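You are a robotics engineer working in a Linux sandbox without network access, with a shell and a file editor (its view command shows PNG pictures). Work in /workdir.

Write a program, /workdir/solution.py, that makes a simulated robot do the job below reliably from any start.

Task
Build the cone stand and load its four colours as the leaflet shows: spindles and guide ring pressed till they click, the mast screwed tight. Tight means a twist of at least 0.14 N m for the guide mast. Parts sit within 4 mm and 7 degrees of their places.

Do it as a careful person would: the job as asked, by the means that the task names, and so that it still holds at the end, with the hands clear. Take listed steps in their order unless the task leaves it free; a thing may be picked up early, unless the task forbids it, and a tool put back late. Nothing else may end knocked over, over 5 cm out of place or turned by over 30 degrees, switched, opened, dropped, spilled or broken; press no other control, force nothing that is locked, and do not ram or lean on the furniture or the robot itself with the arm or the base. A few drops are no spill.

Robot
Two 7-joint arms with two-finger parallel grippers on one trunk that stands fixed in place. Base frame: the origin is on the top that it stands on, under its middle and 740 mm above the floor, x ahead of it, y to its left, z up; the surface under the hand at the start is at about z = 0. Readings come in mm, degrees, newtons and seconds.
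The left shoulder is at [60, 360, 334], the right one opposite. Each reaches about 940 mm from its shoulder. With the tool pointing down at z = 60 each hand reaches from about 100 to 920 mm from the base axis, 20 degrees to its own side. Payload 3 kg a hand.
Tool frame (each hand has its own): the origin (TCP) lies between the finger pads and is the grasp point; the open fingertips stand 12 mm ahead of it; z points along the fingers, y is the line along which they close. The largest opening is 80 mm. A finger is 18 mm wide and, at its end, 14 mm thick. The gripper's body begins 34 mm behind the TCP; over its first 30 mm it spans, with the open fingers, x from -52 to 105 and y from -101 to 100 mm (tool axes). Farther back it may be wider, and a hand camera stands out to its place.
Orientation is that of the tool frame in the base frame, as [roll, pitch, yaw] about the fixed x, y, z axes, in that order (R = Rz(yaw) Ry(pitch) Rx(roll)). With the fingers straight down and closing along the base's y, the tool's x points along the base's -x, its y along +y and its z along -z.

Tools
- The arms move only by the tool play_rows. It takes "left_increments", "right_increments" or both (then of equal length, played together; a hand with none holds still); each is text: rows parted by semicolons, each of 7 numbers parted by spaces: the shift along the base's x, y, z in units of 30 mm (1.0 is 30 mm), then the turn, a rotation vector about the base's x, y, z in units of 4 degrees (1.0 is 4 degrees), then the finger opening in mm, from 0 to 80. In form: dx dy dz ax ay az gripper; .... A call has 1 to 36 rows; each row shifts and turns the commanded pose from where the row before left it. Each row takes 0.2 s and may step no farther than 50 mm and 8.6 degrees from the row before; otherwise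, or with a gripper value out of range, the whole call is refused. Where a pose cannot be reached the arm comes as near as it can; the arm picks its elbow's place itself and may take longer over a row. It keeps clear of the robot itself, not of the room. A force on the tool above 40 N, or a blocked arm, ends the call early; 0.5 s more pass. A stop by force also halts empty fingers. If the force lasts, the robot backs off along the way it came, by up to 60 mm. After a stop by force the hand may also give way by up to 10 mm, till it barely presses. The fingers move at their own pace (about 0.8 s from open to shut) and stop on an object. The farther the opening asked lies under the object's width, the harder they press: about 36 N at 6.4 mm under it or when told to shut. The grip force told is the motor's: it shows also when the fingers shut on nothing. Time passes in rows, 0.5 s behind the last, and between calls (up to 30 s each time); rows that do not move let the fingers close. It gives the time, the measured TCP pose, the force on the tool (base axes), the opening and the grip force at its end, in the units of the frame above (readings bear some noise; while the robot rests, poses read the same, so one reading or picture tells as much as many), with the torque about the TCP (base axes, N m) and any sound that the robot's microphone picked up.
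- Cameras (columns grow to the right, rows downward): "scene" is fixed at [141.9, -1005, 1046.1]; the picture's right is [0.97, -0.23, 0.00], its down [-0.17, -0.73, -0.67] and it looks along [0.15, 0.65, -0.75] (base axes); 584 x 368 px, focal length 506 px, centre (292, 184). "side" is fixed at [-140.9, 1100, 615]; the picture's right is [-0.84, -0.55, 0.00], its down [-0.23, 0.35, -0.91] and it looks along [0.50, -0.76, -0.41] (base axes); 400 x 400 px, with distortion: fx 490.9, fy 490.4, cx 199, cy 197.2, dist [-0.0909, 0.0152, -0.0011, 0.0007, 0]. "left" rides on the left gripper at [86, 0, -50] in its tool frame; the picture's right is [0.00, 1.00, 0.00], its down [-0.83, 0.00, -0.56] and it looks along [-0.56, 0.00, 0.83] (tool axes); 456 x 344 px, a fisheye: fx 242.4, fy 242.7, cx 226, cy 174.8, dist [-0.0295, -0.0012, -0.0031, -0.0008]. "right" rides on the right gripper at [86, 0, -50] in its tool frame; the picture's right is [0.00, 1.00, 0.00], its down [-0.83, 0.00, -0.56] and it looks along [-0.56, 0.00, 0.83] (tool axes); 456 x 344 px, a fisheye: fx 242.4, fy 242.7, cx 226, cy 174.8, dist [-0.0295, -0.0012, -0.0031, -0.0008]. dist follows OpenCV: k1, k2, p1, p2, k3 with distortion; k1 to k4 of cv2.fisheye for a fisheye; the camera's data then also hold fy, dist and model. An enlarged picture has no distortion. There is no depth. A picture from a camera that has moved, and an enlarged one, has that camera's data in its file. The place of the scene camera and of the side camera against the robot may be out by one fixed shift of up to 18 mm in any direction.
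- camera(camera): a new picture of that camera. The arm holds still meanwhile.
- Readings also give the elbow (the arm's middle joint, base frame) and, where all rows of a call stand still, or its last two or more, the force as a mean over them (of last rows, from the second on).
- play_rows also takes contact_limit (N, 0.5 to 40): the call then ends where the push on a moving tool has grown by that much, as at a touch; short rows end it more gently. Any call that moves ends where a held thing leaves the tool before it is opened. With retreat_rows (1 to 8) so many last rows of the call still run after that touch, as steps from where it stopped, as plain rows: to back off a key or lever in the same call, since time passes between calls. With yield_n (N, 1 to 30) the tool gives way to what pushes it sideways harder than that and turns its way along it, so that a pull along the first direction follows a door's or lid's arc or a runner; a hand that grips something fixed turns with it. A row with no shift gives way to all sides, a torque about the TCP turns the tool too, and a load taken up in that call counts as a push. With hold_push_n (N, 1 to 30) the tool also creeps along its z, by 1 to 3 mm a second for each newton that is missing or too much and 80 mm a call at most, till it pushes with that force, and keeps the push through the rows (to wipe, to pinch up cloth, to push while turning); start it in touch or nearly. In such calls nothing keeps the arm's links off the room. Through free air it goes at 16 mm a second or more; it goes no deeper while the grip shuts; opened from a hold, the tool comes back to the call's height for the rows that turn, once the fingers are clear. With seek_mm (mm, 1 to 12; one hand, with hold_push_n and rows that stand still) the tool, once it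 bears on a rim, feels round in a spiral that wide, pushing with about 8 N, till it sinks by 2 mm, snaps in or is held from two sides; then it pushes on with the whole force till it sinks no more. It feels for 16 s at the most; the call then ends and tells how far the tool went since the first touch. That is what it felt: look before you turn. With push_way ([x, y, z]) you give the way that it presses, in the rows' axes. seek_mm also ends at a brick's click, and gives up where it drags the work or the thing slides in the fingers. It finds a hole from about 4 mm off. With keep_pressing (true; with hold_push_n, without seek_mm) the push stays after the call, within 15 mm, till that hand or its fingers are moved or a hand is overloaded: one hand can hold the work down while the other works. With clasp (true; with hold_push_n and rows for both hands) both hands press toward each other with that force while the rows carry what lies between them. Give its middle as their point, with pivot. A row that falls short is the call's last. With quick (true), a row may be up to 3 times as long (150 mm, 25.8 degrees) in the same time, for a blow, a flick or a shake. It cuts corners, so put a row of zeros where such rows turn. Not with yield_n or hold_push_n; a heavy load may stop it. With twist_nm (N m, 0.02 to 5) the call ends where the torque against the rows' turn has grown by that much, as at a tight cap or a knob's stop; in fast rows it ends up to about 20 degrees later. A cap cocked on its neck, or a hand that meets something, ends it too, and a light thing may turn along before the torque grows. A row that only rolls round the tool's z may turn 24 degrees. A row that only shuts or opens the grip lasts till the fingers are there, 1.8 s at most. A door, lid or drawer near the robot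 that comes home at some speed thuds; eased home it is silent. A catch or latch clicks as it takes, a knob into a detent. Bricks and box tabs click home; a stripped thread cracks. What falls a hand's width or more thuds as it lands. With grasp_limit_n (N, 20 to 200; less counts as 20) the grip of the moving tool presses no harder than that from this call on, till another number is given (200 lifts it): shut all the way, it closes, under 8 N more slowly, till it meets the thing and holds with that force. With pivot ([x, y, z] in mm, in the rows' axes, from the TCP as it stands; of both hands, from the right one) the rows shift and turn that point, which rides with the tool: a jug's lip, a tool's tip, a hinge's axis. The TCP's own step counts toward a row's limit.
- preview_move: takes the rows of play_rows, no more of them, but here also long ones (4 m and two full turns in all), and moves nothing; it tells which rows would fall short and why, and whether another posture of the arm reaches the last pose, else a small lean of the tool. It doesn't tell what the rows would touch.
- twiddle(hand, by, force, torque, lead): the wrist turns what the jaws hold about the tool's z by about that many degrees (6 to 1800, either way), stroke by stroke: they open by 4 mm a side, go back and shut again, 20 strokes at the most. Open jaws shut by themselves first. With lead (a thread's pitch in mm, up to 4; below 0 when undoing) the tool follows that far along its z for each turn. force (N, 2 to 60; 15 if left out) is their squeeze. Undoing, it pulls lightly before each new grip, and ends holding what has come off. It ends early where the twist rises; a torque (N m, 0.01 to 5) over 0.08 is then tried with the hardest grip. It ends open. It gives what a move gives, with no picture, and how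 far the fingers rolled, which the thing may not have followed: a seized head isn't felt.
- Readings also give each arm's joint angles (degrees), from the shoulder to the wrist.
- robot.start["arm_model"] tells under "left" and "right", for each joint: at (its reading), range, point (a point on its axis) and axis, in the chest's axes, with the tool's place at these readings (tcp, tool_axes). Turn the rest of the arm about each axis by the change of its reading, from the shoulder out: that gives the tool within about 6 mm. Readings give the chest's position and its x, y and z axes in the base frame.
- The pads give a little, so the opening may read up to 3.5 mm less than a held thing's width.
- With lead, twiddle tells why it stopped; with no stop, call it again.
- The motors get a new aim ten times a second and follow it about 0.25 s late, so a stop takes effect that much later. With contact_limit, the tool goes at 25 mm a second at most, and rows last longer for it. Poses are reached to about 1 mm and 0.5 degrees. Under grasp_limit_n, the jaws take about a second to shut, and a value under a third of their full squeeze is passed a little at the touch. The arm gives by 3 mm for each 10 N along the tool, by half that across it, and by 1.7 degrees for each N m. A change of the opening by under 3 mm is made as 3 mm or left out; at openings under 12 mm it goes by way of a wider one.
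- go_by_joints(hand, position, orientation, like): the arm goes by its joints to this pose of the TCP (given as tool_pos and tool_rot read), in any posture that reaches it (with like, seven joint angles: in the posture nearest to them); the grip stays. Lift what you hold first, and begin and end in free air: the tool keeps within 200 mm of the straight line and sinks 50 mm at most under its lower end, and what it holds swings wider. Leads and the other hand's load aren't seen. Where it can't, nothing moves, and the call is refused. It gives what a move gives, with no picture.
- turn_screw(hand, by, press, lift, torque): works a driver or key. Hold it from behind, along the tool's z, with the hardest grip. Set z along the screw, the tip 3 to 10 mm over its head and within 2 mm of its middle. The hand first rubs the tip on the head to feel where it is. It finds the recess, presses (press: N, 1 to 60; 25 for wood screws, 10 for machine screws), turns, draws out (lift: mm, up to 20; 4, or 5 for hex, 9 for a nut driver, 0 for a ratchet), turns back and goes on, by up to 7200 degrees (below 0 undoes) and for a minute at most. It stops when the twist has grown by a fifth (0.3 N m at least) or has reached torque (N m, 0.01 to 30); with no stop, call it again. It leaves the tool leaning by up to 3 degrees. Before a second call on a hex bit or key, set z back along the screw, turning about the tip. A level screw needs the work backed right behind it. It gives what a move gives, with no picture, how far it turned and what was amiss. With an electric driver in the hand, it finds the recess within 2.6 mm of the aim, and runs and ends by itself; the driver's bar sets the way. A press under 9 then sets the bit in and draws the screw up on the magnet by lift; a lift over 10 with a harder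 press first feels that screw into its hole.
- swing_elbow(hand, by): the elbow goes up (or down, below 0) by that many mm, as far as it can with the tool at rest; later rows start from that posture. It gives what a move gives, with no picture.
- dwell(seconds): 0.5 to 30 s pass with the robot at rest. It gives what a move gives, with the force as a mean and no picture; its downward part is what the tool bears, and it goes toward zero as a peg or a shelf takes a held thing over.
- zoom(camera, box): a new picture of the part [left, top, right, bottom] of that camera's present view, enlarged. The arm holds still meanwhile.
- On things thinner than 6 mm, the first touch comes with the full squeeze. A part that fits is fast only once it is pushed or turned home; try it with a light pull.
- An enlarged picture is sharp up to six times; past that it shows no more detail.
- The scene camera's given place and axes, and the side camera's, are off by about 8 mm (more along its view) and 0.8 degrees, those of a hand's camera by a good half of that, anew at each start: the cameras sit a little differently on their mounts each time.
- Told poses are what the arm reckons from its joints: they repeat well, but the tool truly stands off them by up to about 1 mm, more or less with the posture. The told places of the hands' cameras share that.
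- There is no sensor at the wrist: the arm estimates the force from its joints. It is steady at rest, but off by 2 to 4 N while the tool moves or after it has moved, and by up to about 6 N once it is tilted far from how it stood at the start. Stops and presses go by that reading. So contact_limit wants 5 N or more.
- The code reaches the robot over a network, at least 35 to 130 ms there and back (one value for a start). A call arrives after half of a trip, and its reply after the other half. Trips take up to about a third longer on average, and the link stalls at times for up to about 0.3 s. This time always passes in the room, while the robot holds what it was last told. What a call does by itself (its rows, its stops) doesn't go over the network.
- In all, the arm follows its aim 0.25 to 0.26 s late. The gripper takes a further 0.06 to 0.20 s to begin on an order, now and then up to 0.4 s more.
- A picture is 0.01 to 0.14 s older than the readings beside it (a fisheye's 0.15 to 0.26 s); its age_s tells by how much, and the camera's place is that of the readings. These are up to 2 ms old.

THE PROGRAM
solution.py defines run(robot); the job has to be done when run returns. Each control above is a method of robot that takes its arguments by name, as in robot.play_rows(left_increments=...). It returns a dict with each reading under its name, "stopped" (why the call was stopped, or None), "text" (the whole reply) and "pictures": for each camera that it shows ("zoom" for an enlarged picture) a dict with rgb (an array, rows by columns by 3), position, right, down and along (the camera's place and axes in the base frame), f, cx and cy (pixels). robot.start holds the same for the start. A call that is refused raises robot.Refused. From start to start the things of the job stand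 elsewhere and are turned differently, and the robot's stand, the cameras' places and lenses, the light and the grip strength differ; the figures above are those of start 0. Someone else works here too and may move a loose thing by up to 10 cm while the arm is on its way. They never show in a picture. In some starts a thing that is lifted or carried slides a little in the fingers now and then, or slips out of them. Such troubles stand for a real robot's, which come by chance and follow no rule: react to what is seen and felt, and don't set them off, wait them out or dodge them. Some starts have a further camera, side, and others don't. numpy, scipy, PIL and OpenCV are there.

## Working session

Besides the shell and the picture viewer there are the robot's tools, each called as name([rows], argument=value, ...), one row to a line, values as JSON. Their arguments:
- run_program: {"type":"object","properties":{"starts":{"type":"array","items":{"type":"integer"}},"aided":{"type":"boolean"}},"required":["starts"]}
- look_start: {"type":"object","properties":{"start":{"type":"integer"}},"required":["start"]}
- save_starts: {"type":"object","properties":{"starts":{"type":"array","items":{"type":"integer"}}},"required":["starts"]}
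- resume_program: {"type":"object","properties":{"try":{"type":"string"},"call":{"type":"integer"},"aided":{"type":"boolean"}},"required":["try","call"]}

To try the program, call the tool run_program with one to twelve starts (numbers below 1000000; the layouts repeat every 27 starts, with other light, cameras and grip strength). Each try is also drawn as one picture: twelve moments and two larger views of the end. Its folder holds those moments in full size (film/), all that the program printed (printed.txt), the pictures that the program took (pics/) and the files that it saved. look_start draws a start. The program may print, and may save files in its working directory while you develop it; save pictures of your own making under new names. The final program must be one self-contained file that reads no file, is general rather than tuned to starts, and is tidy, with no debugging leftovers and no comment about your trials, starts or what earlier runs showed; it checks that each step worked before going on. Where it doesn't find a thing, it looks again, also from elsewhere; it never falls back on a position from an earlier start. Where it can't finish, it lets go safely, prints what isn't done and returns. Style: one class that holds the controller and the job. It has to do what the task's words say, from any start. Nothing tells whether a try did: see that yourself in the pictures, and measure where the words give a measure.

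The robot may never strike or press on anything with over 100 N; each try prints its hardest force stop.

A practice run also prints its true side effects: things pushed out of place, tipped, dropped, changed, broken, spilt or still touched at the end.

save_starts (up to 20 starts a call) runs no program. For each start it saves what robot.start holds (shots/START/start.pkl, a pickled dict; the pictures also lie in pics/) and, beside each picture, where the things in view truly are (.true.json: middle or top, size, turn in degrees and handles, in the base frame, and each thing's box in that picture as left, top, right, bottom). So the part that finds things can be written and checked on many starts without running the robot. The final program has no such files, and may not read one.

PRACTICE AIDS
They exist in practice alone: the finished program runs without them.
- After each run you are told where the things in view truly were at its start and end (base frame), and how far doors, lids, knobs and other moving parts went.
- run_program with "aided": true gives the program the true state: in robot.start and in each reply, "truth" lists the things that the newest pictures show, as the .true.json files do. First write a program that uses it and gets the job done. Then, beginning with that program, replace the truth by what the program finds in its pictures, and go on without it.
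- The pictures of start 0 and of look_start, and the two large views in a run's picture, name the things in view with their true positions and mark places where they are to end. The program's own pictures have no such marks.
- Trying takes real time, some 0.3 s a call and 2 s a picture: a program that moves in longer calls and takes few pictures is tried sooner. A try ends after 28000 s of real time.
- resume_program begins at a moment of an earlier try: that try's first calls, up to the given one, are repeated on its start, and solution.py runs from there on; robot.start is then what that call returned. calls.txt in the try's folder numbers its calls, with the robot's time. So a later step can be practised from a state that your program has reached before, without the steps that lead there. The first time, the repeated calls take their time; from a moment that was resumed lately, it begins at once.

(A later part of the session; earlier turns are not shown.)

```bash
cd /workdir; cat src/00_head.py src/10_arm.py
```

```text
"""Builds the cone stand of the leaflet: mast, spindles, felt pads, cones, guide ring.

Lengths are in mm, angles in degrees. A hand pose is [x, y, z, heading, lean]: the heading is the
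bearing of the hand's camera side, and a lean above 0 swings the fingers toward that side.
A slab (table, base plate, pin block, leaflet) lies at [x, y, yaw].
"""
import contextlib
import itertools
from types import SimpleNamespace

import cv2
import numpy as np
from scipy.optimize import least_squares
from scipy.spatial.transform import Rotation

HANDS = ("right", "left")
UP, STRAIGHT_UP = np.array([0.0, 0.0, 1.0]), np.array([0.0, 0.0, 1.0, 0.0, 0.0])

# The part of the table that is searched (x and y ranges), and a point on the shelf's edge over it.
TABLE, SHELF = ((0.0, 820.0), (-680.0, 680.0)), np.array([720.0, 0.0, 500.0])

# The base plate and the block that holds the loose pins; the plate's x points away from its front.
CORNERS = ((50.0, 50.0), (50.0, -50.0), (-50.0, 50.0), (-50.0, -50.0))
SLABS = {
    "plate": dict(half=(95.0, 95.0), top=15.0, holes=((0.0, 0.0), *CORNERS)),
    "block": dict(half=(125.0, 30.0), top=20.0, holes=tuple((x, 0.0) for x in (-100.0, -50.0, 0.0, 50.0, 100.0)))}
HOLE_RADIUS = 4.2

# The leaflet, and its panel that shows the loaded stand from above.
SHEET_WIDTH, SHEET_LENGTH, SHEET_SLANT = 420.0, 297.0, 27.5
PANEL_MIDDLE, PANEL_HALF, PANEL_SCALE = np.array([151.0, 67.0]), 45.5, 0.48

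# The round parts. Heights are taken along a part's axis from its foot.
#   outline, rims, skin: (radius, height) of its shape, of the circles that show, and of circles on its colour
#   patch: radius or half sides of its coloured patch; sure: the fit that tells it; frame: the radius of a close look
#   grips: heights to hold it at, the first for when it stands; opening, squeeze: the fingers round it and on it
#   entry, home: where its foot meets its seat on the stand and where it ends
#   tilts: how it may come to rest; lying: the height of its foot and its tilt when it lies on its side
ANY_TILT = (0, 20, 40, 55, 68, 80, 90, 98, 110)
PARTS = {
    "mast": dict(
        outline=[(3.9, 0), (3.9, 11), (9, 11), (9, 14), (5, 14), (5, 137), (12, 137), (12, 161), (4, 161), (4, 170.5),
                 (3, 172)],
        rims=[(9, 14), (12, 137), (12, 161), (4, 161), (3, 172)], skin=[(12, 143), (12, 155)],
        patch=12, sure=0.5, frame=100, grips=(148, 118, 85), opening=46, squeeze=0, entry=15, home=4,
        tilts=(0, 40, 55, 68, 76, 83, 89, 95, 102), lying=(8.8, 88.7)),
    "spindle": dict(
        outline=[(3.9, 0), (3.9, 10), (8.5, 10), (8.5, 11.5), (7, 13), (7, 75), (4, 84)],
        rims=[(8.5, 10), (4, 84)], skin=[(7, 25), (7, 45), (7, 65)],
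        patch=(37, 7), sure=0.45, frame=52, grips=(56, 66, 42, 24), opening=36, squeeze=0, entry=15, home=5,
        tilts=ANY_TILT, lying=(8.7, 91.3)),
    "pad": dict(
        outline=[(28, 0), (28, 9)], rims=[(28, 0), (28, 9), (9, 9)], skin=[(14, 9), (23, 9)],
        patch=27, sure=0.6, frame=48, grips=(4.5,), opening=74, squeeze=52.5, entry=89, home=15,
        tilts=(0, 15, 30, 45), lying=None),
    "cone": dict(
        outline=[(28, 0), (28, 3), (21, 4), (21, 12), (26.3, 12), (19, 88), (12, 92), (12, 100)],
        rims=[(28, 3), (26.3, 12), (19, 88), (12, 92), (12, 100), (8, 100)], skin=[(24.5, 30), (22.5, 50), (20.5, 72)],
        patch=24, sure=0.58, frame=72, grips=(76, 55, 32), opening=66, squeeze=0, entry=89, home=24,
        tilts=ANY_TILT, lying=(27.9, 95.9)),
    "ring": dict(
        outline=[(11, 0), (11, 24), (9.5, 26)], rims=[(11, 0), (11, 24), (9.5, 26)], skin=[(11, 20), (6, 26)],
        patch=12, sure=0.42, frame=85, grips=(17,), opening=44, squeeze=0, entry=176, home=165,
        tilts=(0, 10, 20, 32, 45, 60), lying=None)}
PIN_IN_BLOCK = {"mast": 9.0, "spindle": 10.0}  # the height of a pin's foot while it stands in the block
HOOP_RADIUS, HOOP_HEIGHT, HOOP_WIRE, EYE_CIRCLE, EYE_TOP = 68.2, 2.7, 2.0, 65.0, 6.5  # the guide ring's wire parts
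PAD_RELEASE, PAD_GRIP = 60.0, 0.6  # the hand's height as it frees a pad on its spindle; the least force (N) on felt
DAB_RINGS = ((0.0, 1), (1.5, 6), (3.0, 10), (4.6, 15))  # radius and number of the touches that feel for a hole
END_ON_LEAN = 18.0  # past this lean the camera looks along a held pin and cannot tell how low it hangs
MAST_TWIST, MAST_PITCH = 0.3, 1.25  # N m, and mm a turn

# Colours beside the white table: hue, its slack, and the ramps (0, 1, 1, 0) of saturation and brightness.
VIVID, ANY = (0.25, 0.45, 2, 3), (0.1, 0.2, 20, 30)
TINTS = {
    "red": (357, 16, VIVID, ANY), "yellow": (46, 16, VIVID, ANY), "green": (130, 36, VIVID, ANY),
    "blue": (224, 22, VIVID, ANY), "orange": (21, 16, (0.4, 0.55, 2, 3), ANY),
    "teal": (190, 34, (0.08, 0.17, 0.5, 0.6), (0.05, 0.1, 0.62, 0.8)),
    "brown": (22, 24, (0.12, 0.25, 0.6, 0.7), (0.05, 0.1, 0.55, 0.7)),
    "felt": (0, 400, (-2, -1, 0.13, 0.2), (0.1, 0.18, 0.6, 1.05)),
    "black": (0, 400, (-2, -1, 0.17, 0.27), (-2, -1, 0.3, 0.5))}
COLOURS = ("red", "yellow", "green", "blue")
GOOD_FIT, MOVED_AT_MOST = 0.5, 130.0
FALLEN_HEIGHTS = (*range(8, 60, 8), *range(64, 200, 14))

# Where the hands look from: the survey (x, aside, z, lean), the calibration (wrist roll, lean), a search (x, y).
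SURVEY_STATIONS = ((380, 240, 340, 20), (400, 330, 380, 25), (400, 170, 360, 5), (330, 400, 360, 30))
CALIBRATION_TURNS = ((0, 25), (70, 0), (-20, -18), (-100, 25), (-170, 0))
SEARCH_STATIONS = ((360, 0), (360, -260), (360, 260), (190, 0), (290, -410), (290, 410), (400, -520), (400, 520),
                   (580, -400), (580, 300))

# The hand as boxes in the tool frame (low corner, high corner), without the fingers.
HAND_BOXES = np.array([
    [[-21, -102, -100], [21, 102, -34]],
    [[-52, -19, -84], [-20, 19, -42]],
    [[72, -18, -86], [110, 18, -44]],
    [[20, -6, -98], [85, 6, -62]],
    [[-24, -95, -160], [24, 95, -100]]], float)
PINCH = np.array([0.0, 0.0, 3.5])  # the middle of the finger pads
CARRY_FLOOR, SLAB_FLOOR = 120.0, 25.0  # how low a load may hang over the table, and from slab to slab
SLIDE_ROOM = 18.0  # how far a load may slide in the fingers without touching anything
DETOUR = 150.0  # the cost of a way that needs a second grip
MAX_ROWS, MAX_ATTEMPTS = 36, 12


class ConeStand:
    """The controller of both arms and their cameras, and the job itself."""

    class Trouble(Exception):
        """A step did not work out; it may be tried again."""

    class Stuck(Exception):
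        """The job cannot go on."""

    def __init__(self, robot):
        self.robot = robot
        self.state = dict(robot.start)
        self.settled = True
        self.arms = {hand: self.describe_arm(hand) for hand in HANDS}
        self.slabs = {"table": np.zeros(3), "plate": None, "block": None, "sheet": None}
        self.things = ([self.new_thing("mast", "guide mast", "black")]
                       + [self.new_thing("spindle", "spindle", "black") for _ in CORNERS]
                       + [self.new_thing("pad", "felt pad", "felt") for _ in CORNERS]
                       + [self.new_thing("cone", colour + " cone", colour) for colour in COLOURS]
                       + [self.new_thing("ring", "guide ring", "orange")])
        self.colour_plan, self.overviews = None, []

    @staticmethod
    def new_thing(kind, name, tint):
        """A part: where it is (foot, axis, a spoke's way), the place that it is in, and the one it is meant for."""
        return SimpleNamespace(kind=kind, name=name, tint=tint, foot=None, axis=UP, spoke=np.array([1.0, 0, 0]),
                               place=None, goal=None, lost_at=None, fast=False, done=False, tried=[])

    @staticmethod
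    def new_place(slab, point, entry, home, tilt=0.0):
        """A place for a part: a point on a slab, the heights of the foot as it enters and as it rests, its tilt."""
        return SimpleNamespace(slab=slab, point=tuple(point), entry=entry, home=home, tilt=tilt)

    # ------------------------------------------------------------------ small geometry

    @staticmethod
    def wrap(angle, period=360.0):
        return (angle + period / 2) % period - period / 2

    @staticmethod
    def unit(vector):
        return vector / np.maximum(np.linalg.norm(vector, axis=-1, keepdims=True), 1e-9)

    @staticmethod
    def bearing(vector):
        return float(np.degrees(np.arctan2(vector[1], vector[0])))

    @staticmethod
    def yawed(angle):
        c, s = np.cos(np.radians(angle)), np.sin(np.radians(angle))
        return np.array([[c, -s, 0], [s, c, 0], [0, 0, 1]])

    def axes(self, pose):
        """The tool's axes (columns) at a hand pose."""
        c, s = np.cos(np.radians(pose[4])), np.sin(np.radians(pose[4]))
        return self.yawed(pose[3]) @ np.array([[c, 0, s], [0, -1, 0], [s, 0, -c]])

    @staticmethod
    def raised(pose, by):
        return pose + by * STRAIGHT_UP

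    def frame_along(self, axis):
        first = self.unit(np.cross([0, 1, 0] if abs(axis[1]) < 0.8 else [1, 0, 0], axis))
        return np.array([first, np.cross(axis, first), axis]).T

    @staticmethod
    def tilt(axis):
        return float(np.degrees(np.arccos(np.clip(axis[2], -1, 1))))

    @staticmethod
    def apart(first, second):
        """The level distance between two points."""
        return float(np.hypot(first[0] - second[0], first[1] - second[1]))

    @staticmethod
    def among(thing, things):
        return any(thing is one for one in things)

    def on(self, slab, point, height):
        """A point given in a slab's frame."""
        return np.array([slab[0], slab[1], height]) + self.yawed(slab[2])[:, :2] @ np.asarray(point, float)

    def at(self, place, height):
        return self.on(self.slabs[place.slab], place.point, height)

    def on_sheet(self, sheet, right, up):
        """A point of the leaflet, given from the middle of its lower edge."""
        slant = np.radians(SHEET_SLANT)
        return self.on(sheet, (up * np.sin(slant), -right), up * np.cos(slant))

    # ------------------------------------------------------------------ readings and kinematics

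    def call(self, name, **arguments):
        try:
            reply = getattr(self.robot, name)(**arguments)
        except self.robot.Refused as refusal:
            raise self.Trouble("%s was refused: %s" % (name, refusal)) from None
        self.state.update({key: value for key, value in reply.items() if key != "pictures"})
        self.settled = name in ("camera", "zoom", "dwell")
        return reply

    def measured(self, hand):
        """The tool's place and axes as read."""
        turn = Rotation.from_euler("xyz", self.state[hand + "_tool_rot"], degrees=True)
        return np.array(self.state[hand + "_tool_pos"], float), turn.as_matrix()

    def pose(self, hand):
        place, turn = self.measured(hand)
        heading = self.bearing(turn[:, 1]) + 90
        lean = np.degrees(np.arctan2(turn[2, 0], -turn[2, 2]))
        return np.array([*place, heading, lean])

    def joints(self, hand):
        return np.array(self.state[hand + "_joint angles"], float)

    def describe_arm(self, hand):
        model, chest = self.state["arm_model"][hand], np.array(self.state["chest position"])
        axis = self.unit(np.array(model["axis"], float))
        cross = np.array([np.cross(np.eye(3), a) for a in axis])
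        place, turn = self.measured(hand)
        picture = self.state["pictures"][hand]
        view = np.array([picture["right"], picture["down"], picture["along"]]).T
        return SimpleNamespace(
            at=np.array(model["at"]), limits=np.array(model["range"]), point=np.array(model["point"]) + chest,
            axis=axis, cross=cross, cross2=cross @ cross, tcp=np.array(model["tcp"]) + chest,
            tool=Rotation.from_matrix(np.array(model["tool_axes"]).T).as_matrix(), side=np.sign(axis[0, 2]),
            foot=(np.array(model["point"][0]) + chest) * [1, 1, 0], aim=(place, turn), opening=80.0,
            held=None, facing=None, lens=picture, mount=(turn.T @ (picture["position"] - place), turn.T @ view),
            camera_error=np.zeros(6), white=None, exposure=1.0)

    def forward(self, hand, angles):
        """The tool's place and axes, and a point and the direction of each joint's axis."""
        arm = self.arms[hand]
        change = np.radians(angles - arm.at)[:, None, None]
        turns = np.eye(3) + np.sin(change) * arm.cross + (1 - np.cos(change)) * arm.cross2
        turn, shift, points, axes = np.eye(3), np.zeros(3), [], []
        for point, axis, step in zip(arm.point, arm.axis, turns):
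            points.append(turn @ point + shift)
            axes.append(turn @ axis)
            turn = turn @ step
            shift = points[-1] - turn @ point
        return turn @ arm.tcp + shift, turn @ arm.tool, np.array(points), np.array(axes)

    def wrist_roll(self, hand, pose):
        """The last joint's angle at a pose, with the arm in an upright plane."""
        arm = self.arms[hand]
        middle = arm.limits[6].mean()
        return middle + self.wrap(arm.side * (self.bearing(pose[:3] - arm.foot) + 180 - pose[3]) - middle)

    def joint_room(self, hand, angles):
        limits = self.arms[hand].limits
        return np.minimum(angles - limits[:, 0], limits[:, 1] - angles)

    def strain(self, hand, angles):
        """What speaks against a posture: joints near their ends, a straight elbow or a straight wrist."""
        room = self.joint_room(hand, angles)
        return (np.sum(np.maximum(15 - room, 0) + 5 * np.maximum(8 - room, 0) ** 2)
                + max(0, 55 - angles[3]) / 2 + 2 * max(0, 18 - angles[5]) + abs(angles[6]) / 40)

    def solve(self, hand, pose, seed=None):
        """Joint angles for a pose, near the seed or else with the elbow up; None if there are none."""
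        arm, goal = self.arms[hand], self.axes(pose)
        freedom = np.ones(7)
        if seed is None:
            reach = self.apart(pose, arm.foot)
            seed = [arm.side * self.bearing(pose[:3] - arm.foot), reach / 14 - 15, 0, 215 - reach / 5.5, 0, 45,
                    self.wrist_roll(hand, pose)]
            freedom[2] = 0.15
        angles = np.array(seed, float)
        for _ in range(30):
            place, turn, points, axes = self.forward(hand, angles)
            error = np.r_[(pose[:3] - place) / 300, np.cross(turn.T, goal.T).sum(0) / 2]
            if np.linalg.norm(error) < 2e-3:
                return angles if self.joint_room(hand, angles).min() > 1 and angles[3] > 36 else None
            jacobian = np.vstack([np.cross(axes, place - points).T / 300, axes.T]) * freedom
            step = freedom * (jacobian.T @ np.linalg.solve(jacobian @ jacobian.T + 5e-4 * np.eye(6), error))
            angles = angles + np.degrees(step) * min(1.0, 0.4 / np.abs(step).max())
        return None

    # ------------------------------------------------------------------ clearance

    @staticmethod
    def beads(start, end, radius, gap=None):
        """Spheres (x, y, z, radius) along a line."""
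        start, end = np.asarray(start, float), np.asarray(end, float)
        count = int(np.linalg.norm(end - start) / (gap or 0.8 * radius)) + 2
        return np.c_[np.linspace(start, end, count), np.full(count, radius)]

    @staticmethod
    def gap(first, second):
        """The least gap between two sets of spheres."""
        apart = np.linalg.norm(first[:, None, :3] - second[:, :3], axis=2)
        return (apart - first[:, 3:] - second[:, 3]).min(initial=np.inf)

    @staticmethod
    def shape(kind):
        """Spheres that fill a part, in its own frame."""
        around = np.radians(np.arange(0, 360, 15))
        circle = np.c_[np.cos(around), np.sin(around)]
        if kind == "pad":
            return np.c_[23 * circle, np.full(24, 4.5), np.full(24, 5.5)]
        if kind == "ring":
            rim = np.c_[HOOP_RADIUS * circle, np.full(24, 3.0), np.full(24, 5.0)]
            return np.vstack([rim, [[0, 0, 14, 14]]])
        heights, radii = {
            "cone": ([22, 40, 58, 76, 90], [29, 25, 24, 23, 14]),
            "spindle": (range(6, 80, 6), [7.5] * 13),
            "mast": ([*range(6, 140, 7), 145, 153, 167], [6] * 20 + [13.5, 13.5, 5])}[kind]
        return np.array([[0, 0, z, r] for z, r in zip(heights, radii)], float)

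    def placed(self, kind, foot, axis):
        """The spheres of a part that stands on this foot along this axis."""
        spheres = self.shape(kind)
        return np.c_[foot + spheres[:, :3] @ self.frame_along(axis).T, spheres[:, 3]]

    def column(self, hand, shoulder, across, base=82):
        """An arm's base, column and shoulder."""
        foot = self.arms[hand].foot
        return np.vstack([self.beads(foot + 20 * UP, foot + 115 * UP, base, 40),
                          self.beads(foot + 140 * UP, shoulder, 72),
                          self.beads(shoulder - 70 * across, shoulder + 70 * across, 72)])

    def arm_spheres(self, hand, angles):
        """An arm that stands still, with the room that the robot keeps around itself."""
        place, turn, points, axes = self.forward(hand, angles)
        foot, shoulder, elbow, wrist = self.arms[hand].foot, points[1], points[3], points[5]
        return np.vstack([
            self.column(hand, shoulder, axes[1], 98), self.beads(foot + 20 * UP, foot + [-80, 0, 20], 86),
            self.beads(foot + 210 * UP, shoulder - 65 * axes[1], 70),
            self.beads(shoulder + 65 * axes[1], (shoulder + points[2]) / 2, 70), self.beads(shoulder, points[2], 74),
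            self.beads(elbow - 60 * axes[3], elbow + 60 * axes[3], 76), self.beads(elbow, wrist, 80),
            self.beads(points[6], place, 110)])

    def surroundings(self, hand, without=(), other_angles=None):
        """All that the hand must keep off, as spheres: the trunk, the shelf, the other arm and the work."""
        other = self.other(hand)
        return np.vstack([
            self.beads([0, 0, 10], [0, 0, 60], 66), self.beads([-90, 0, 108], [52, 0, 108], 46),
            self.beads([-3, 0, 115], [-200, 0, 1040], 36), self.beads(SHELF - [0, 700, 0], SHELF + [0, 700, 0], 70),
            self.arm_spheres(other, self.joints(other) if other_angles is None else other_angles),
            self.slab_spheres(), self.standing(without)])

    def slab_spheres(self):
        groups = [np.zeros((0, 4))]
        for name, shape in SLABS.items():
            (length, width), slab = shape["half"], self.slabs[name]
            for y in np.linspace(12 - width, width - 12, int(width / 7)) if slab is not None else ():
                ends = [self.on(slab, (x, y), shape["top"] - 12) for x in (12 - length, length - 12)]
                groups.append(self.beads(*ends, 12, 14))
        return np.vstack(groups)

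    def part_spheres(self, without=()):
        return np.vstack([np.zeros((0, 4))] + [self.placed(thing.kind, thing.foot, thing.axis) for thing in self.things
                                               if thing.foot is not None and not self.among(thing, without)])

    def standing(self, without=()):
        """The spheres of the leaflet and of the parts whose places are known."""
        groups, sheet = [self.part_spheres(without)], self.slabs["sheet"]
        for up in np.arange(0, SHEET_LENGTH + 5, 20) if sheet is not None else ():
            ends = [self.on_sheet(sheet, right, up) for right in (-SHEET_WIDTH / 2, SHEET_WIDTH / 2)]
            groups.append(self.beads(*ends, 14, 20))
        return np.vstack(groups)

    def slab_tops(self, points):
        """The top of the slab under each point, or 0."""
        tops = np.zeros(len(points))
        for name, shape in SLABS.items():
            slab = self.slabs[name]
            if slab is not None:
                local = ((points - slab) @ self.yawed(slab[2]))[:, :2]
                tops[np.all(np.abs(local) < np.add(shape["half"], 2), axis=1)] = shape["top"]
        return tops

    def ground(self, points):
        """The top of the highest slab under any of these points."""
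        return self.slab_tops(points).max()

    @staticmethod
    def hand_boxes(opening):
        half = opening / 2
        return np.concatenate([HAND_BOXES, [
            [[-9, half, -8], [9, half + 14, 12]], [[-9, -half - 14, -8], [9, -half, 12]],
            [[-11, half, -34], [11, half + 27, -8]], [[-11, -half - 27, -34], [11, -half, -8]]]])

    def hand_gap(self, pose, spheres, opening):
        """The least gap between the hand alone and these spheres."""
        boxes, local = self.hand_boxes(opening), (spheres[:, :3] - pose[:3]) @ self.axes(pose)
        outside = np.maximum(np.maximum(boxes[:, 0] - local[:, None], local[:, None] - boxes[:, 1]), 0)
        return (np.linalg.norm(outside, axis=2).min(1) - spheres[:, 3]).min(initial=np.inf)

    def clearance(self, hand, angles, pose, spheres, opening, load=None):
        """The least gap between the arm, with its load (spheres in the tool frame), and these spheres."""
        _, _, points, axes = self.forward(hand, angles)
        place, turn, boxes = pose[:3], self.axes(pose), self.hand_boxes(opening)
        middles, halves = boxes.mean(1), (boxes[:, 1] - boxes[:, 0]) / 2
        lowest = place[2] + middles @ turn[2] - halves @ np.abs(turn[2])
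        if lowest.min() < 0.5:
            return lowest.min() - 0.5
        gaps = [lowest[:len(HAND_BOXES)].min()]
        near = spheres[np.linalg.norm(spheres[:, :3] - place, axis=1) < 260 + spheres[:, 3]]
        column = self.column(hand, points[1], axes[1])
        gaps.append(self.hand_gap(pose, np.vstack([near, column]), opening))
        if load is not None:
            carried = np.c_[place + load[:, :3] @ turn.T, load[:, 3]]
            gaps += [self.gap(carried, near), self.gap(carried, column) + 14]
        elbow, wrist, sideways = points[3], points[5], axes[5]
        middle = (elbow + wrist) / 2
        links = [(place - 105 * turn[:, 2], place - 140 * turn[:, 2], 34),
                 (place - 145 * turn[:, 2], place - 215 * turn[:, 2], 47), (points[6], wrist, 52),
                 (wrist, wrist + 55 * sideways, 56), (wrist + 70 * sideways, middle + 70 * sideways, 46),
                 (middle, elbow, 64), (elbow - 55 * axes[3], elbow + 55 * axes[3], 62), (points[2], points[1], 62)]
        for start, end, radius in links:
            along = end - start
            share = np.clip((spheres[:, :3] - start) @ along / (along @ along), 0, 1)
            apart = np.linalg.norm(spheres[:, :3] - start - share[:, None] * along, axis=1)
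            gaps += [(apart - spheres[:, 3]).min() - radius, min(start[2], end[2]) - radius]
        return min(gaps)

    def sweep(self, hand, poses, angles, spheres, opening, load=None):
        """The least clearance along these poses and the joint angles at their end (None: out of reach)."""
        least = np.inf
        for pose in poses:
            angles = self.solve(hand, pose, angles)
            if angles is None:
                return -np.inf, None
            least = min(least, self.clearance(hand, angles, pose, spheres, opening, load))
        return least, angles
```

```bash
cd /workdir; cat src/20_move.py; sed -n 36,80p src/60_job.py
```

```text
    # ------------------------------------------------------------------ motion

    @staticmethod
    def other(hand):
        return HANDS[1 - HANDS.index(hand)]

    def between(self, hand, start, end, shares, swing):
        """Poses on a straight leg, or on a swing round the arm's own axis that the wrist can follow."""
        shares = np.asarray(shares, float)[:, None]
        if not swing:
            return start + shares * np.r_[end[:3] - start[:3], self.wrap(end[3] - start[3]), end[4] - start[4]]
        arm = self.arms[hand]
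        first, last = (np.array([self.apart(p, arm.foot), self.bearing(p[:3] - arm.foot), p[2],
                                 self.wrist_roll(hand, p), p[4]]) for p in (start, end))
        reach, bearing, height, roll, lean = (first + shares * (last - first)).T
        outward = np.c_[np.cos(np.radians(bearing)), np.sin(np.radians(bearing))]
        return np.c_[arm.foot[:2] + reach[:, None] * outward, height, bearing + 180 - arm.side * roll, lean]

    def steps_needed(self, hand, start, end, swing, shift, turn):
        change = np.diff(self.between(hand, start, end, np.linspace(0, 1, 9), swing), axis=0)
        return 8 * max(np.linalg.norm(change[:, :3], axis=1).max() / shift,
                       np.linalg.norm(change[:, 3:], axis=1).max() / turn)

    def rows(self, hand, rows, **options):
        """Plays rows of (shift, rotation vector), minding the commanded pose."""
        arm = self.arms[hand]
        text = ";".join(" ".join("%.5f" % value for value in (*(shift / 30), *(turn / 4), arm.opening))
                        for shift, turn in rows)
        reply = self.call("play_rows", **{hand + "_increments": text}, **options)
        place, axes = arm.aim
        for shift, turn in rows:
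            place, axes = place + shift, Rotation.from_rotvec(turn, degrees=True).as_matrix() @ axes
        now = self.measured(hand)
        followed = np.linalg.norm(now[0] - place) < 2 and np.abs(now[1] - axes).max() < 0.03
        arm.aim = (place, axes) if followed and not reply["stopped"] and "hold_push_n" not in options else now
        if self.warned_of_loss(reply):
            self.check_grip(hand)
        return reply

    @staticmethod
    def warned_of_loss(reply):
        return "left the tool" in (reply["stopped"] or "")

    def rest(self, hand, count=1, **options):
        return self.rows(hand, [(np.zeros(3), np.zeros(3))] * count, **options)

    def set_opening(self, hand, opening):
        self.arms[hand].opening = float(np.clip(opening, 0, 80))
        self.rest(hand, 2)

    def leg(self, hand, goal, swing=False, speed=40.0):
        """A move through free air, which has to get there."""
        if not self.glide(hand, goal, swing, speed)["stopped"] and not self.arrived(hand, goal):
            if np.linalg.norm(self.pose(hand)[:3] - goal[:3]) < 15:
                self.glide(hand, goal)
        if not self.arrived(hand, goal):
            raise self.Trouble("the %s hand did not get to its pose" % hand)

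    def glide(self, hand, goal, swing=False, speed=40.0, **options):
        """One eased move toward a pose."""
        arm, start = self.arms[hand], self.pose(hand)
        start[:3] = arm.aim[0]
        needed = self.steps_needed(hand, start, goal, swing, speed, 7.0)
        count = int(np.ceil(needed)) + 1
        if count > 2 and "contact_limit" not in options:
            pace = np.minimum(np.minimum(np.arange(1, count + 2), np.arange(count + 1, 0, -1)) / 2.5, 1)
        else:
            pace = np.ones(count)
        poses = self.between(hand, start, goal, np.cumsum(pace) / pace.sum(), swing)
        skew = Rotation.from_matrix(arm.aim[1] @ self.axes(start).T).as_rotvec()
        place, axes = arm.aim
        rows = []
        for number, pose in enumerate(poses, 1):
            turned = Rotation.from_rotvec(skew * (1 - number / len(poses))).as_matrix() @ self.axes(pose)
            rows.append((pose[:3] - place, Rotation.from_matrix(turned @ axes.T).as_rotvec(degrees=True)))
            place, axes = pose[:3], turned
        for first in range(0, len(rows), MAX_ROWS):
            reply = self.rows(hand, rows[first:first + MAX_ROWS], **options)
            if reply["stopped"]:
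                break
        if self.warned_of_loss(reply) and not self.arrived(hand, goal):
            return self.glide(hand, goal, swing, speed, **options)
        return reply

    def arrived(self, hand, goal):
        place, axes = self.measured(hand)
        return np.linalg.norm(place - goal[:3]) < 4 and np.abs(axes - self.axes(goal)).max() < 0.05

    def stand_off(self, hand, pose, height):
        """The pose at this height, drawn away from the other arm's column and eased till it is well in reach."""
        arm, result = self.arms[hand], self.raised(pose, height - pose[2])
        outward, from_other = ((pose[:3] - self.arms[one].foot)[:2] for one in (hand, self.other(hand)))
        if height > pose[2] + 60:
            result[4] = np.clip(pose[4], -25, 22)
            away = self.unit(self.unit(from_other) - self.unit(outward))
            result[:2] += max(0, 290 - np.linalg.norm(from_other)) * away
        for _ in range(8 * (height > pose[2] + 30)):
            angles, wrist = self.solve(hand, result), result[:3] - 215 * self.axes(result)[:, 2]
            if (angles is not None and 42 < angles[3] < 168 and self.joint_room(hand, angles).min() > 4
                    and wrist[0] < SHELF[0] - 160):
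                break
            result[:2] += np.clip(430 - self.apart(result, arm.foot), -20, 20) * self.unit(outward)
            result[4] *= 0.85
        return result

    def route(self, hand, start, angles, goal, spheres, load=None):
        """The lowest clear way: its legs (pose, swing) and the joint angles at its end.

        It passes over the height of the cones, which may have been moved, unless it leads from slab to slab.
        """
        arm, lowest = self.arms[hand], CARRY_FLOOR + 90
        if load is not None:
            hang = max((load[:, 3] - load[:, :3] @ self.axes(pose)[2]).max() for pose in (start, goal))
            lowest = hang + (SLAB_FLOOR if self.slab_tops(np.array([start[:3], goal[:3]])).all() else CARRY_FLOOR)
        if self.apart(goal, start) < 15 and abs(self.wrap(goal[3] - start[3])) < 20:
            gap, end = self.sweep(hand, self.between(hand, start, goal, np.linspace(0.25, 1, 4), False), angles,
                                  spheres, arm.opening, load)
            if gap > 2:
                return [(goal, False)], end
        best = None
        for height in np.arange(max(lowest, min(start[2], goal[2])), 470, 30.0):
            if height < max(start[2], goal[2]) - 100:
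                continue
            over_start = self.stand_off(hand, start, max(height, start[2]))
            over_goal = self.stand_off(hand, goal, max(height, goal[2]))
            legs = [(over_start, False), (over_goal, True), (goal, False)]
            if np.any(over_goal[[0, 1, 4]] != goal[[0, 1, 4]]):
                legs.insert(2, (self.raised(goal, 30), False))
            if np.any(over_start[[0, 1, 4]] != start[[0, 1, 4]]):
                legs.insert(0, (self.raised(start, 30), False))
            here, end, slack, used = start, angles, np.inf, []
            for pose, swing in legs:
                needed = self.steps_needed(hand, here, pose, swing, 22.0, 10.0)
                if needed > 0.05:
                    shares = np.linspace(0, 1, int(needed) + 2)[1:]
                    gap, end = self.sweep(hand, self.between(hand, here, pose, shares, swing), end, spheres,
                                          arm.opening, load)
                    slack = min(slack, gap - 12 if swing else gap - 1)
                    used.append((pose, swing))
                    if end is None:
                        break
                here = pose
            if slack > 0:
                return used, end
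            if slack > -6 and (best is None or slack > best[0]):
                best = (slack, used, end)
        return best[1:] if best else (None, None)

    def travel(self, hand, goal):
        """Takes a hand, and what it holds, to a pose by a clear way."""
        arm = self.arms[hand]
        self.unpark(hand)
        load = self.load(arm.held)
        spheres = self.surroundings(hand)
        legs, _ = self.route(hand, self.pose(hand), self.joints(hand), goal, spheres, load)
        if legs is None and load is None:
            self.withdraw(hand)
            legs, _ = self.route(hand, self.pose(hand), self.joints(hand), goal, spheres)
        if legs is None:
            raise self.Trouble("there is no clear way for the %s hand" % hand)
        for pose, swing in legs:
            self.leg(hand, pose, swing, 42.0 if load is None else 30.0)
            if swing and load is None:
                self.straighten(hand)

    def load(self, held):
        """The spheres of what a hand holds, in its tool frame, with room for it to slide."""
        if held is None:
            return None
        return np.vstack([self.placed(held.thing.kind, held.foot - slide * held.axis, held.axis)
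                          for slide in (0, SLIDE_ROOM)])

    def by_joints(self, hand, angles, place, axes):
        self.call("go_by_joints", hand=hand, position=[float(v) for v in place], like=[float(v) for v in angles],
                  orientation=Rotation.from_matrix(axes).as_euler("xyz", degrees=True).tolist())
        self.arms[hand].aim = self.measured(hand)

    def straighten(self, hand):
        """Brings an elbow that has wandered sideways back up, in free air."""
        pose = self.raised(self.pose(hand), 15)
        angles = self.solve(hand, pose)
        if angles is None or np.abs(angles - self.joints(hand)).max() < 20:
            return
        arm = self.arms[hand]
        if self.clearance(hand, angles, pose, self.surroundings(hand), arm.opening, self.load(arm.held)) > 15:
            with contextlib.suppress(self.Trouble):
                self.by_joints(hand, angles, pose[:3], self.axes(pose))

    def home(self, hand, bearing=0.0):
        """A pose high over the table, in easy reach, at this bearing outward from the arm's axis."""
        arm = self.arms[hand]
        direction = -arm.side * bearing
        return np.array([*(arm.foot + self.yawed(direction) @ [460, 0, 370]), direction + 180, 0.0])

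    def withdraw(self, hand):
        """Lifts the hand out of where it is and takes it home."""
        pose, home = self.pose(hand), self.home(hand)
        if pose[2] < 300:
            self.glide(hand, self.raised(pose, 30), contact_limit=15)
            self.glide(hand, self.stand_off(hand, pose, 300.0))
        self.straighten(hand)
        stopped = self.glide(hand, home, swing=True)["stopped"]
        if not stopped and not self.arrived(hand, home) and self.pose(hand)[2] > 240:
            self.by_joints(hand, self.solve(hand, home), home[:3], self.axes(home))
        self.straighten(hand)

    def parked_angles(self, hand, point):
        """The idle posture: hand swung outward, the shoulder's narrow side facing the point."""
        arm = self.arms[hand]
        facing = float(np.clip(arm.side * self.bearing(point - arm.foot), -30, 70))
        if arm.facing is not None and (abs(facing - arm.facing) < 8 or self.apart(point, arm.foot) > 380):
            facing = arm.facing
        return np.array([facing, -12, -75 - facing, 112, 0, 70, 0])

    def park(self, hand, point):
        """Gets an arm out of the way of work at this point."""
        arm = self.arms[hand]
        angles = self.parked_angles(hand, point)
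        if arm.facing is None:
            self.travel(hand, self.home(hand, 75))
        if arm.facing != angles[0]:
            self.by_joints(hand, angles, *self.forward(hand, angles)[:2])
            arm.facing = angles[0]

    def unpark(self, hand):
        arm = self.arms[hand]
        if arm.facing is not None:
            pose = self.home(hand, 75)
            self.by_joints(hand, self.solve(hand, pose), pose[:3], self.axes(pose))
            arm.facing = None

    def approach(self, thing):
        """Brings a hand over a part, following it if it has been moved. Returns the grip and its pose."""
        for _ in range(4):
            grip, expected = self.choose_grip(thing), thing.foot
            hand, opening = grip.hand, grip.opening
            thing.tried.append((hand, grip.over))
            self.park(self.other(hand), thing.foot)
            self.arms[hand].opening = opening
            self.travel(hand, grip.over)
            self.refresh(self.look(hand))
            if self.apart(thing.foot, expected) < 14:
                self.look_closely(hand, thing)
                pose = self.grip_pose(thing, grip)
                way_down = [pose + share * (grip.over[2] - pose[2]) * grip.way for share in (1, 0.5, 0.2, 0)]
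                if self.sweep(hand, way_down, self.joints(hand), self.surroundings(hand, [thing]), opening)[0] > 0:
                    return grip, pose
        raise self.Trouble("no hand got over the %s" % thing.name)

    def descend(self, hand, pose, contact_limit, way=STRAIGHT_UP):
        """Gets in line over a pose and goes down to it, or till the hand touches."""
        self.leg(hand, pose + max(self.pose(hand)[2] - pose[2] - 5, 10) * way)
        self.glide(hand, pose, contact_limit=contact_limit)

    def doubt(self, thing, reason):
        """Gives up a grip. A fallen part is measured anew before the next one."""
        if self.tilt(thing.axis):
            self.forget(thing, self.middle(thing.kind, thing.foot, thing.axis))
        raise self.Trouble(reason)

    def grasp(self, thing):
        """Closes a hand on a part where it is. Returns the grip."""
        grip, pose = self.approach(thing)
        hand, part = grip.hand, PARTS[thing.kind]
        self.descend(hand, pose, 12, grip.way)
        if not self.arrived(hand, pose):
            self.doubt(thing, "the %s hand met something on its way down to the %s" % (hand, thing.name))
        self.set_opening(hand, part["squeeze"])
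        self.call("dwell", seconds=0.7)
        if thing.kind != "pad" and abs(self.state[hand + "_width"] + 1 - 2 * self.radius(thing.kind, grip.along)) > 6:
            self.set_opening(hand, grip.opening)
            self.doubt(thing, "the fingers missed the %s" % thing.name)
        self.arms[hand].held = self.holding(thing, grip.along, *self.measured(hand))
        self.forget(thing, pose[:3])
        return grip
```

```bash
cd /workdir; grep -n "DROP\|FOUND\|TROUBLE\|GRIP" runs/032_start5/log.txt | cut -c1-170 | head -60; echo; grep -n "DROP\|FOUND\|TROUBLE\|GRIP" runs/032_start6/log.txt | cut -c1-170 | head -60; cat dev/t15.py
```

```text
9: 76 GRIP guide mast [491.5 209.7   9. ]  right 207 0 148 c1 t=141
15: 90 DROP guide mast [419.8 145.9  57.6]
16: 92 TROUBLE lose the guide mast slipped out of the right hand fit 0.72
17:127   FOUND guide mast [411.8 114.1   9.7] [0.86, 0.51, 0.01] None 0.64 
18:127 TROUBLE choose_grip no hand can get at the guide mast fit 0.64
19:153   FOUND guide mast [411.8 114.2   9.3] [0.86, 0.5, 0.01] None 0.68 
20:153 TROUBLE choose_grip no hand can get at the guide mast fit 0.68
21:179   FOUND guide mast [411.8 113.5   8.9] [0.86, 0.51, 0.02] None 0.67 
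22:179 TROUBLE choose_grip no hand can get at the guide mast fit 0.67
23:205   FOUND guide mast [411.6 113.8   8.6] [0.86, 0.51, 0.03] None 0.60 
24:205 TROUBLE choose_grip no hand can get at the guide mast fit 0.60
25:231   FOUND guide mast [412.  113.3   8.2] [0.86, 0.51, 0.02] None 0.67 
26:231 TROUBLE choose_grip no hand can get at the guide mast fit 0.67
27:257   FOUND guide mast [411.9 113.9   8.8] [0.86, 0.51, 0.02] None 0.67 
28:257 TROUBLE choose_grip no hand can get at the guide mast fit 0.67
29:283   FOUND guide mast [411.6 113.8   8.3] [0.86, 0.51, 0.02] None 0.68 
30:283 TROUBLE choose_grip no hand can get at the guide mast fit 0.68
31:309   FOUND guide mast [411.9 113.4   8.9] [0.86, 0.51, 0.02] None 0.67 
32:309 TROUBLE choose_grip no hand can get at the guide mast fit 0.67
33:335   FOUND guide mast [411.7 113.9   8.3] [0.86, 0.51, 0.03] None 0.67 
34:335 TROUBLE choose_grip no hand can get at the guide mast fit 0.67
36:361   FOUND guide mast [411.7 113.4   8.6] [0.86, 0.51, 0.02] None 0.67 
37:361 TROUBLE choose_grip no hand can get at the guide mast fit 0.67
38:387   FOUND guide mast [411.6 113.9   8.6] [0.86, 0.51, 0.03] None 0.68 
39:387 TROUBLE choose_grip no hand can get at the guide mast fit 0.68
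40:388 TROUBLE persist too many attempts at one step fit 0.68

9: 76 GRIP guide mast [422.1 190.    9. ]  right 238 0 148 c0 t=140
15: 90 DROP guide mast [378.4  66.   50.9]
16: 92 TROUBLE lose the guide mast slipped out of the right hand fit 0.66
17:118   FOUND guide mast [385.   57.4  24.4] [0.1, -0.99, -0.04] None 0.69 
18:118 GRIP guide mast [385.   57.4  24.4] [0.1, -0.99, -0.04] left 95 32 118 c36 t=208
33:165 GRIP guide mast [366.5  32.    4. ]  left 129 0 148 c12 t=302
41:183 GRIP spindle [372.1 192.5  10. ]  left 507 12 56 c0 t=445
47:197 DROP spindle [411.1 102.6 106. ]
48:199 TROUBLE lose the spindle slipped out of the left hand fit 0.82
49:379   FOUND spindle [410.  103.2  15.7] [0.0, 0.0, 1.0] None 0.63 
50:379 GRIP spindle [410.  103.2  15.7]  right 195 12 56 c1 t=753
65:409 GRIP spindle [322.1 196.   10. ]  right 312 -12 56 c2 t=800
71:425 DROP spindle [390.   59.9 136.7]
72:427 TROUBLE lose the spindle slipped out of the right hand fit 0.85
73:453   FOUND spindle [399.   51.7  23.8] [0.71, -0.71, -0.03] None 0.41 
74:453 TROUBLE choose_grip no hand can get at the spindle fit 0.41
75:479   FOUND spindle [399.2  51.7  23.6] [0.7, -0.71, -0.02] None 0.56 
76:479 TROUBLE choose_grip no hand can get at the spindle fit 0.56
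77:505   FOUND spindle [398.9  51.8  23.4] [0.71, -0.71, -0.04] None 0.55 
78:505 TROUBLE choose_grip no hand can get at the spindle fit 0.55
79:531   FOUND spindle [399.1  51.6  24. ] [0.71, -0.71, -0.04] None 0.52 
80:531 TROUBLE choose_grip no hand can get at the spindle fit 0.52
81:557   FOUND spindle [399.3  51.7  23.5] [0.7, -0.71, -0.02] None 0.52 
82:557 TROUBLE choose_grip no hand can get at the spindle fit 0.52
83:583   FOUND spindle [399.3  51.8  23.1] [0.7, -0.71, -0.03] None 0.70 
84:583 TROUBLE choose_grip no hand can get at the spindle fit 0.70
85:609   FOUND spindle [399.2  51.9  23.3] [0.7, -0.71, -0.02] None 0.52 
86:609 TROUBLE choose_grip no hand can get at the spindle fit 0.52
87:635   FOUND spindle [399.2  52.1  22.8] [0.7, -0.71, -0.02] None 0.51 
88:635 TROUBLE choose_grip no hand can get at the spindle fit 0.51
89:661   FOUND spindle [398.9  51.7  23.6] [0.71, -0.71, -0.03] None 0.54 
90:661 TROUBLE choose_grip no hand can get at the spindle fit 0.54
91:687   FOUND spindle [399.1  52.   23.7] [0.71, -0.71, -0.04] None 0.52 
92:687 TROUBLE choose_grip no hand can get at the spindle fit 0.52
93:713   FOUND spindle [399.3  51.5  24. ] [0.71, -0.71, -0.03] None 0.54 
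94:713 TROUBLE choose_grip no hand can get at the spindle fit 0.54
95:713 TROUBLE persist too many attempts at one step fit 0.54
from t5 import *
kind=sys.argv[1]; rng=np.random.default_rng(int(sys.argv[2]))
for k in range(int(sys.argv[3])):
    s=int(rng.integers(27)); c=setup(s)
    if c is None: continue
    idx=[i for i,t in enumerate(c.things) if t.kind==kind]; i=int(rng.choice(idx)); th=c.things[i]
    if th.foot is None: continue
    a=th.foot.copy(); b=c.at(th.goal,0)
    for t in c.things[:i]: c.put(t,t.goal)
    th.place=None; th.foot=None
    P=G['PARTS'][kind]; hgt,tl=P['lying']; half=P['outline'][-1][1]/2
    sp=np.vstack([c.standing(),c.slab_spheres()])
    for _ in range(200):
        m=a+(b-a)*rng.random()+rng.normal(0,50,3); be=rng.random()*360; ax=c.yawed(be)@[np.sin(np.radians(tl)),0,np.cos(np.radians(tl))]
        f=m-half*ax; f[2]=hgt
        ends=np.array([f,f+2*half*ax]); g=[c.ground(e[None]) for e in ends]
        if g[0]==g[1]==15: f[2]+=15
        own=c.placed(kind,f,ax); d=np.linalg.norm(own[:,None,:3]-sp[:,:3],axis=2)-own[:,3:]-sp[:,3]
        if d.min()>-1.5: break
    if len(sys.argv)>4 and str(k) not in sys.argv[4].split(','): continue
    th.foot,th.axis=f,ax; c.arms['left'].facing=0.; out=[]; t0=time.time(); desc='%d %s b%.0f'%(s,f+half*ax,be)
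    for step in range(4):
        try: g=c.choose_grip(th)
        except c.Trouble as e: out.append('FAIL'); break
        d=dest(c,g); pl=d[1]
        out.append('%s%d/%d>%s%s(%.0f)'%(g.hand[0].upper(),g.lean,g.along,pl.slab,'~' if pl.tilt else '',d[3][4]))
        if pl is th.goal: break
        if len(sys.argv)>5 and step==1:
            print('at',th.foot,c.bearing(th.axis),'free',c.empty_holes('block'),c.slabs['block'])
            for h in G['HANDS']:
                sc=c.surroundings(h,[th],c.parked_angles(c.other(h),th.foot))
                for ln in (42,):
                    for gg in c.grips(h,th,ln,sc)[:3]:
                        p=next(c.placings(h,gg.held,th.foot,sc),None)
                        print('  ',h,ln,round(gg.heading),gg.along,round(gg.cost),p and (round(p[0]),p[1].slab,p[1].tilt,p[3]),p and [c.route(h,gg.over,gg.angles,goal,sc,load)[0] is not None for goal,load in ((c.home(h),None),(p[3],c.load(gg.held)))])
            h='left' if th.foot[1]>0 else 'right'; sc=c.surroundings(h,[th],c.parked_angles(c.other(h),th.foot)); gg=c.grips(h,th,42,sc)[0]
            print(gg.over,gg.angles,c.stand_off(h,gg.over,300.),c.solve(h,c.stand_off(h,gg.over,300.)))
            sw=c.sweep
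            def sw2(hand,poses,angles,*a):
                r=sw(hand,poses,angles,*a); print('    sweep',poses[0],poses[-1],'%.0f'%r[0],r[1]); return r
            p=next(c.placings(h,gg.held,th.foot,sc)); print(p); c.sweep=sw2; c.route(h,gg.over,gg.angles,p[3],sc,c.load(gg.held))
            break
        if pl.slab=='block': c.put(th,pl)
        else:
            last=c.place_poses(g.held,pl,d[2])[1]; th.foot,th.axis=c.carried(g.held,last[:3],c.axes(last))
            if not pl.tilt: th.axis=UP
    print(desc,' '.join(out),'%.0fs'%(time.time()-t0),flush=True)
```

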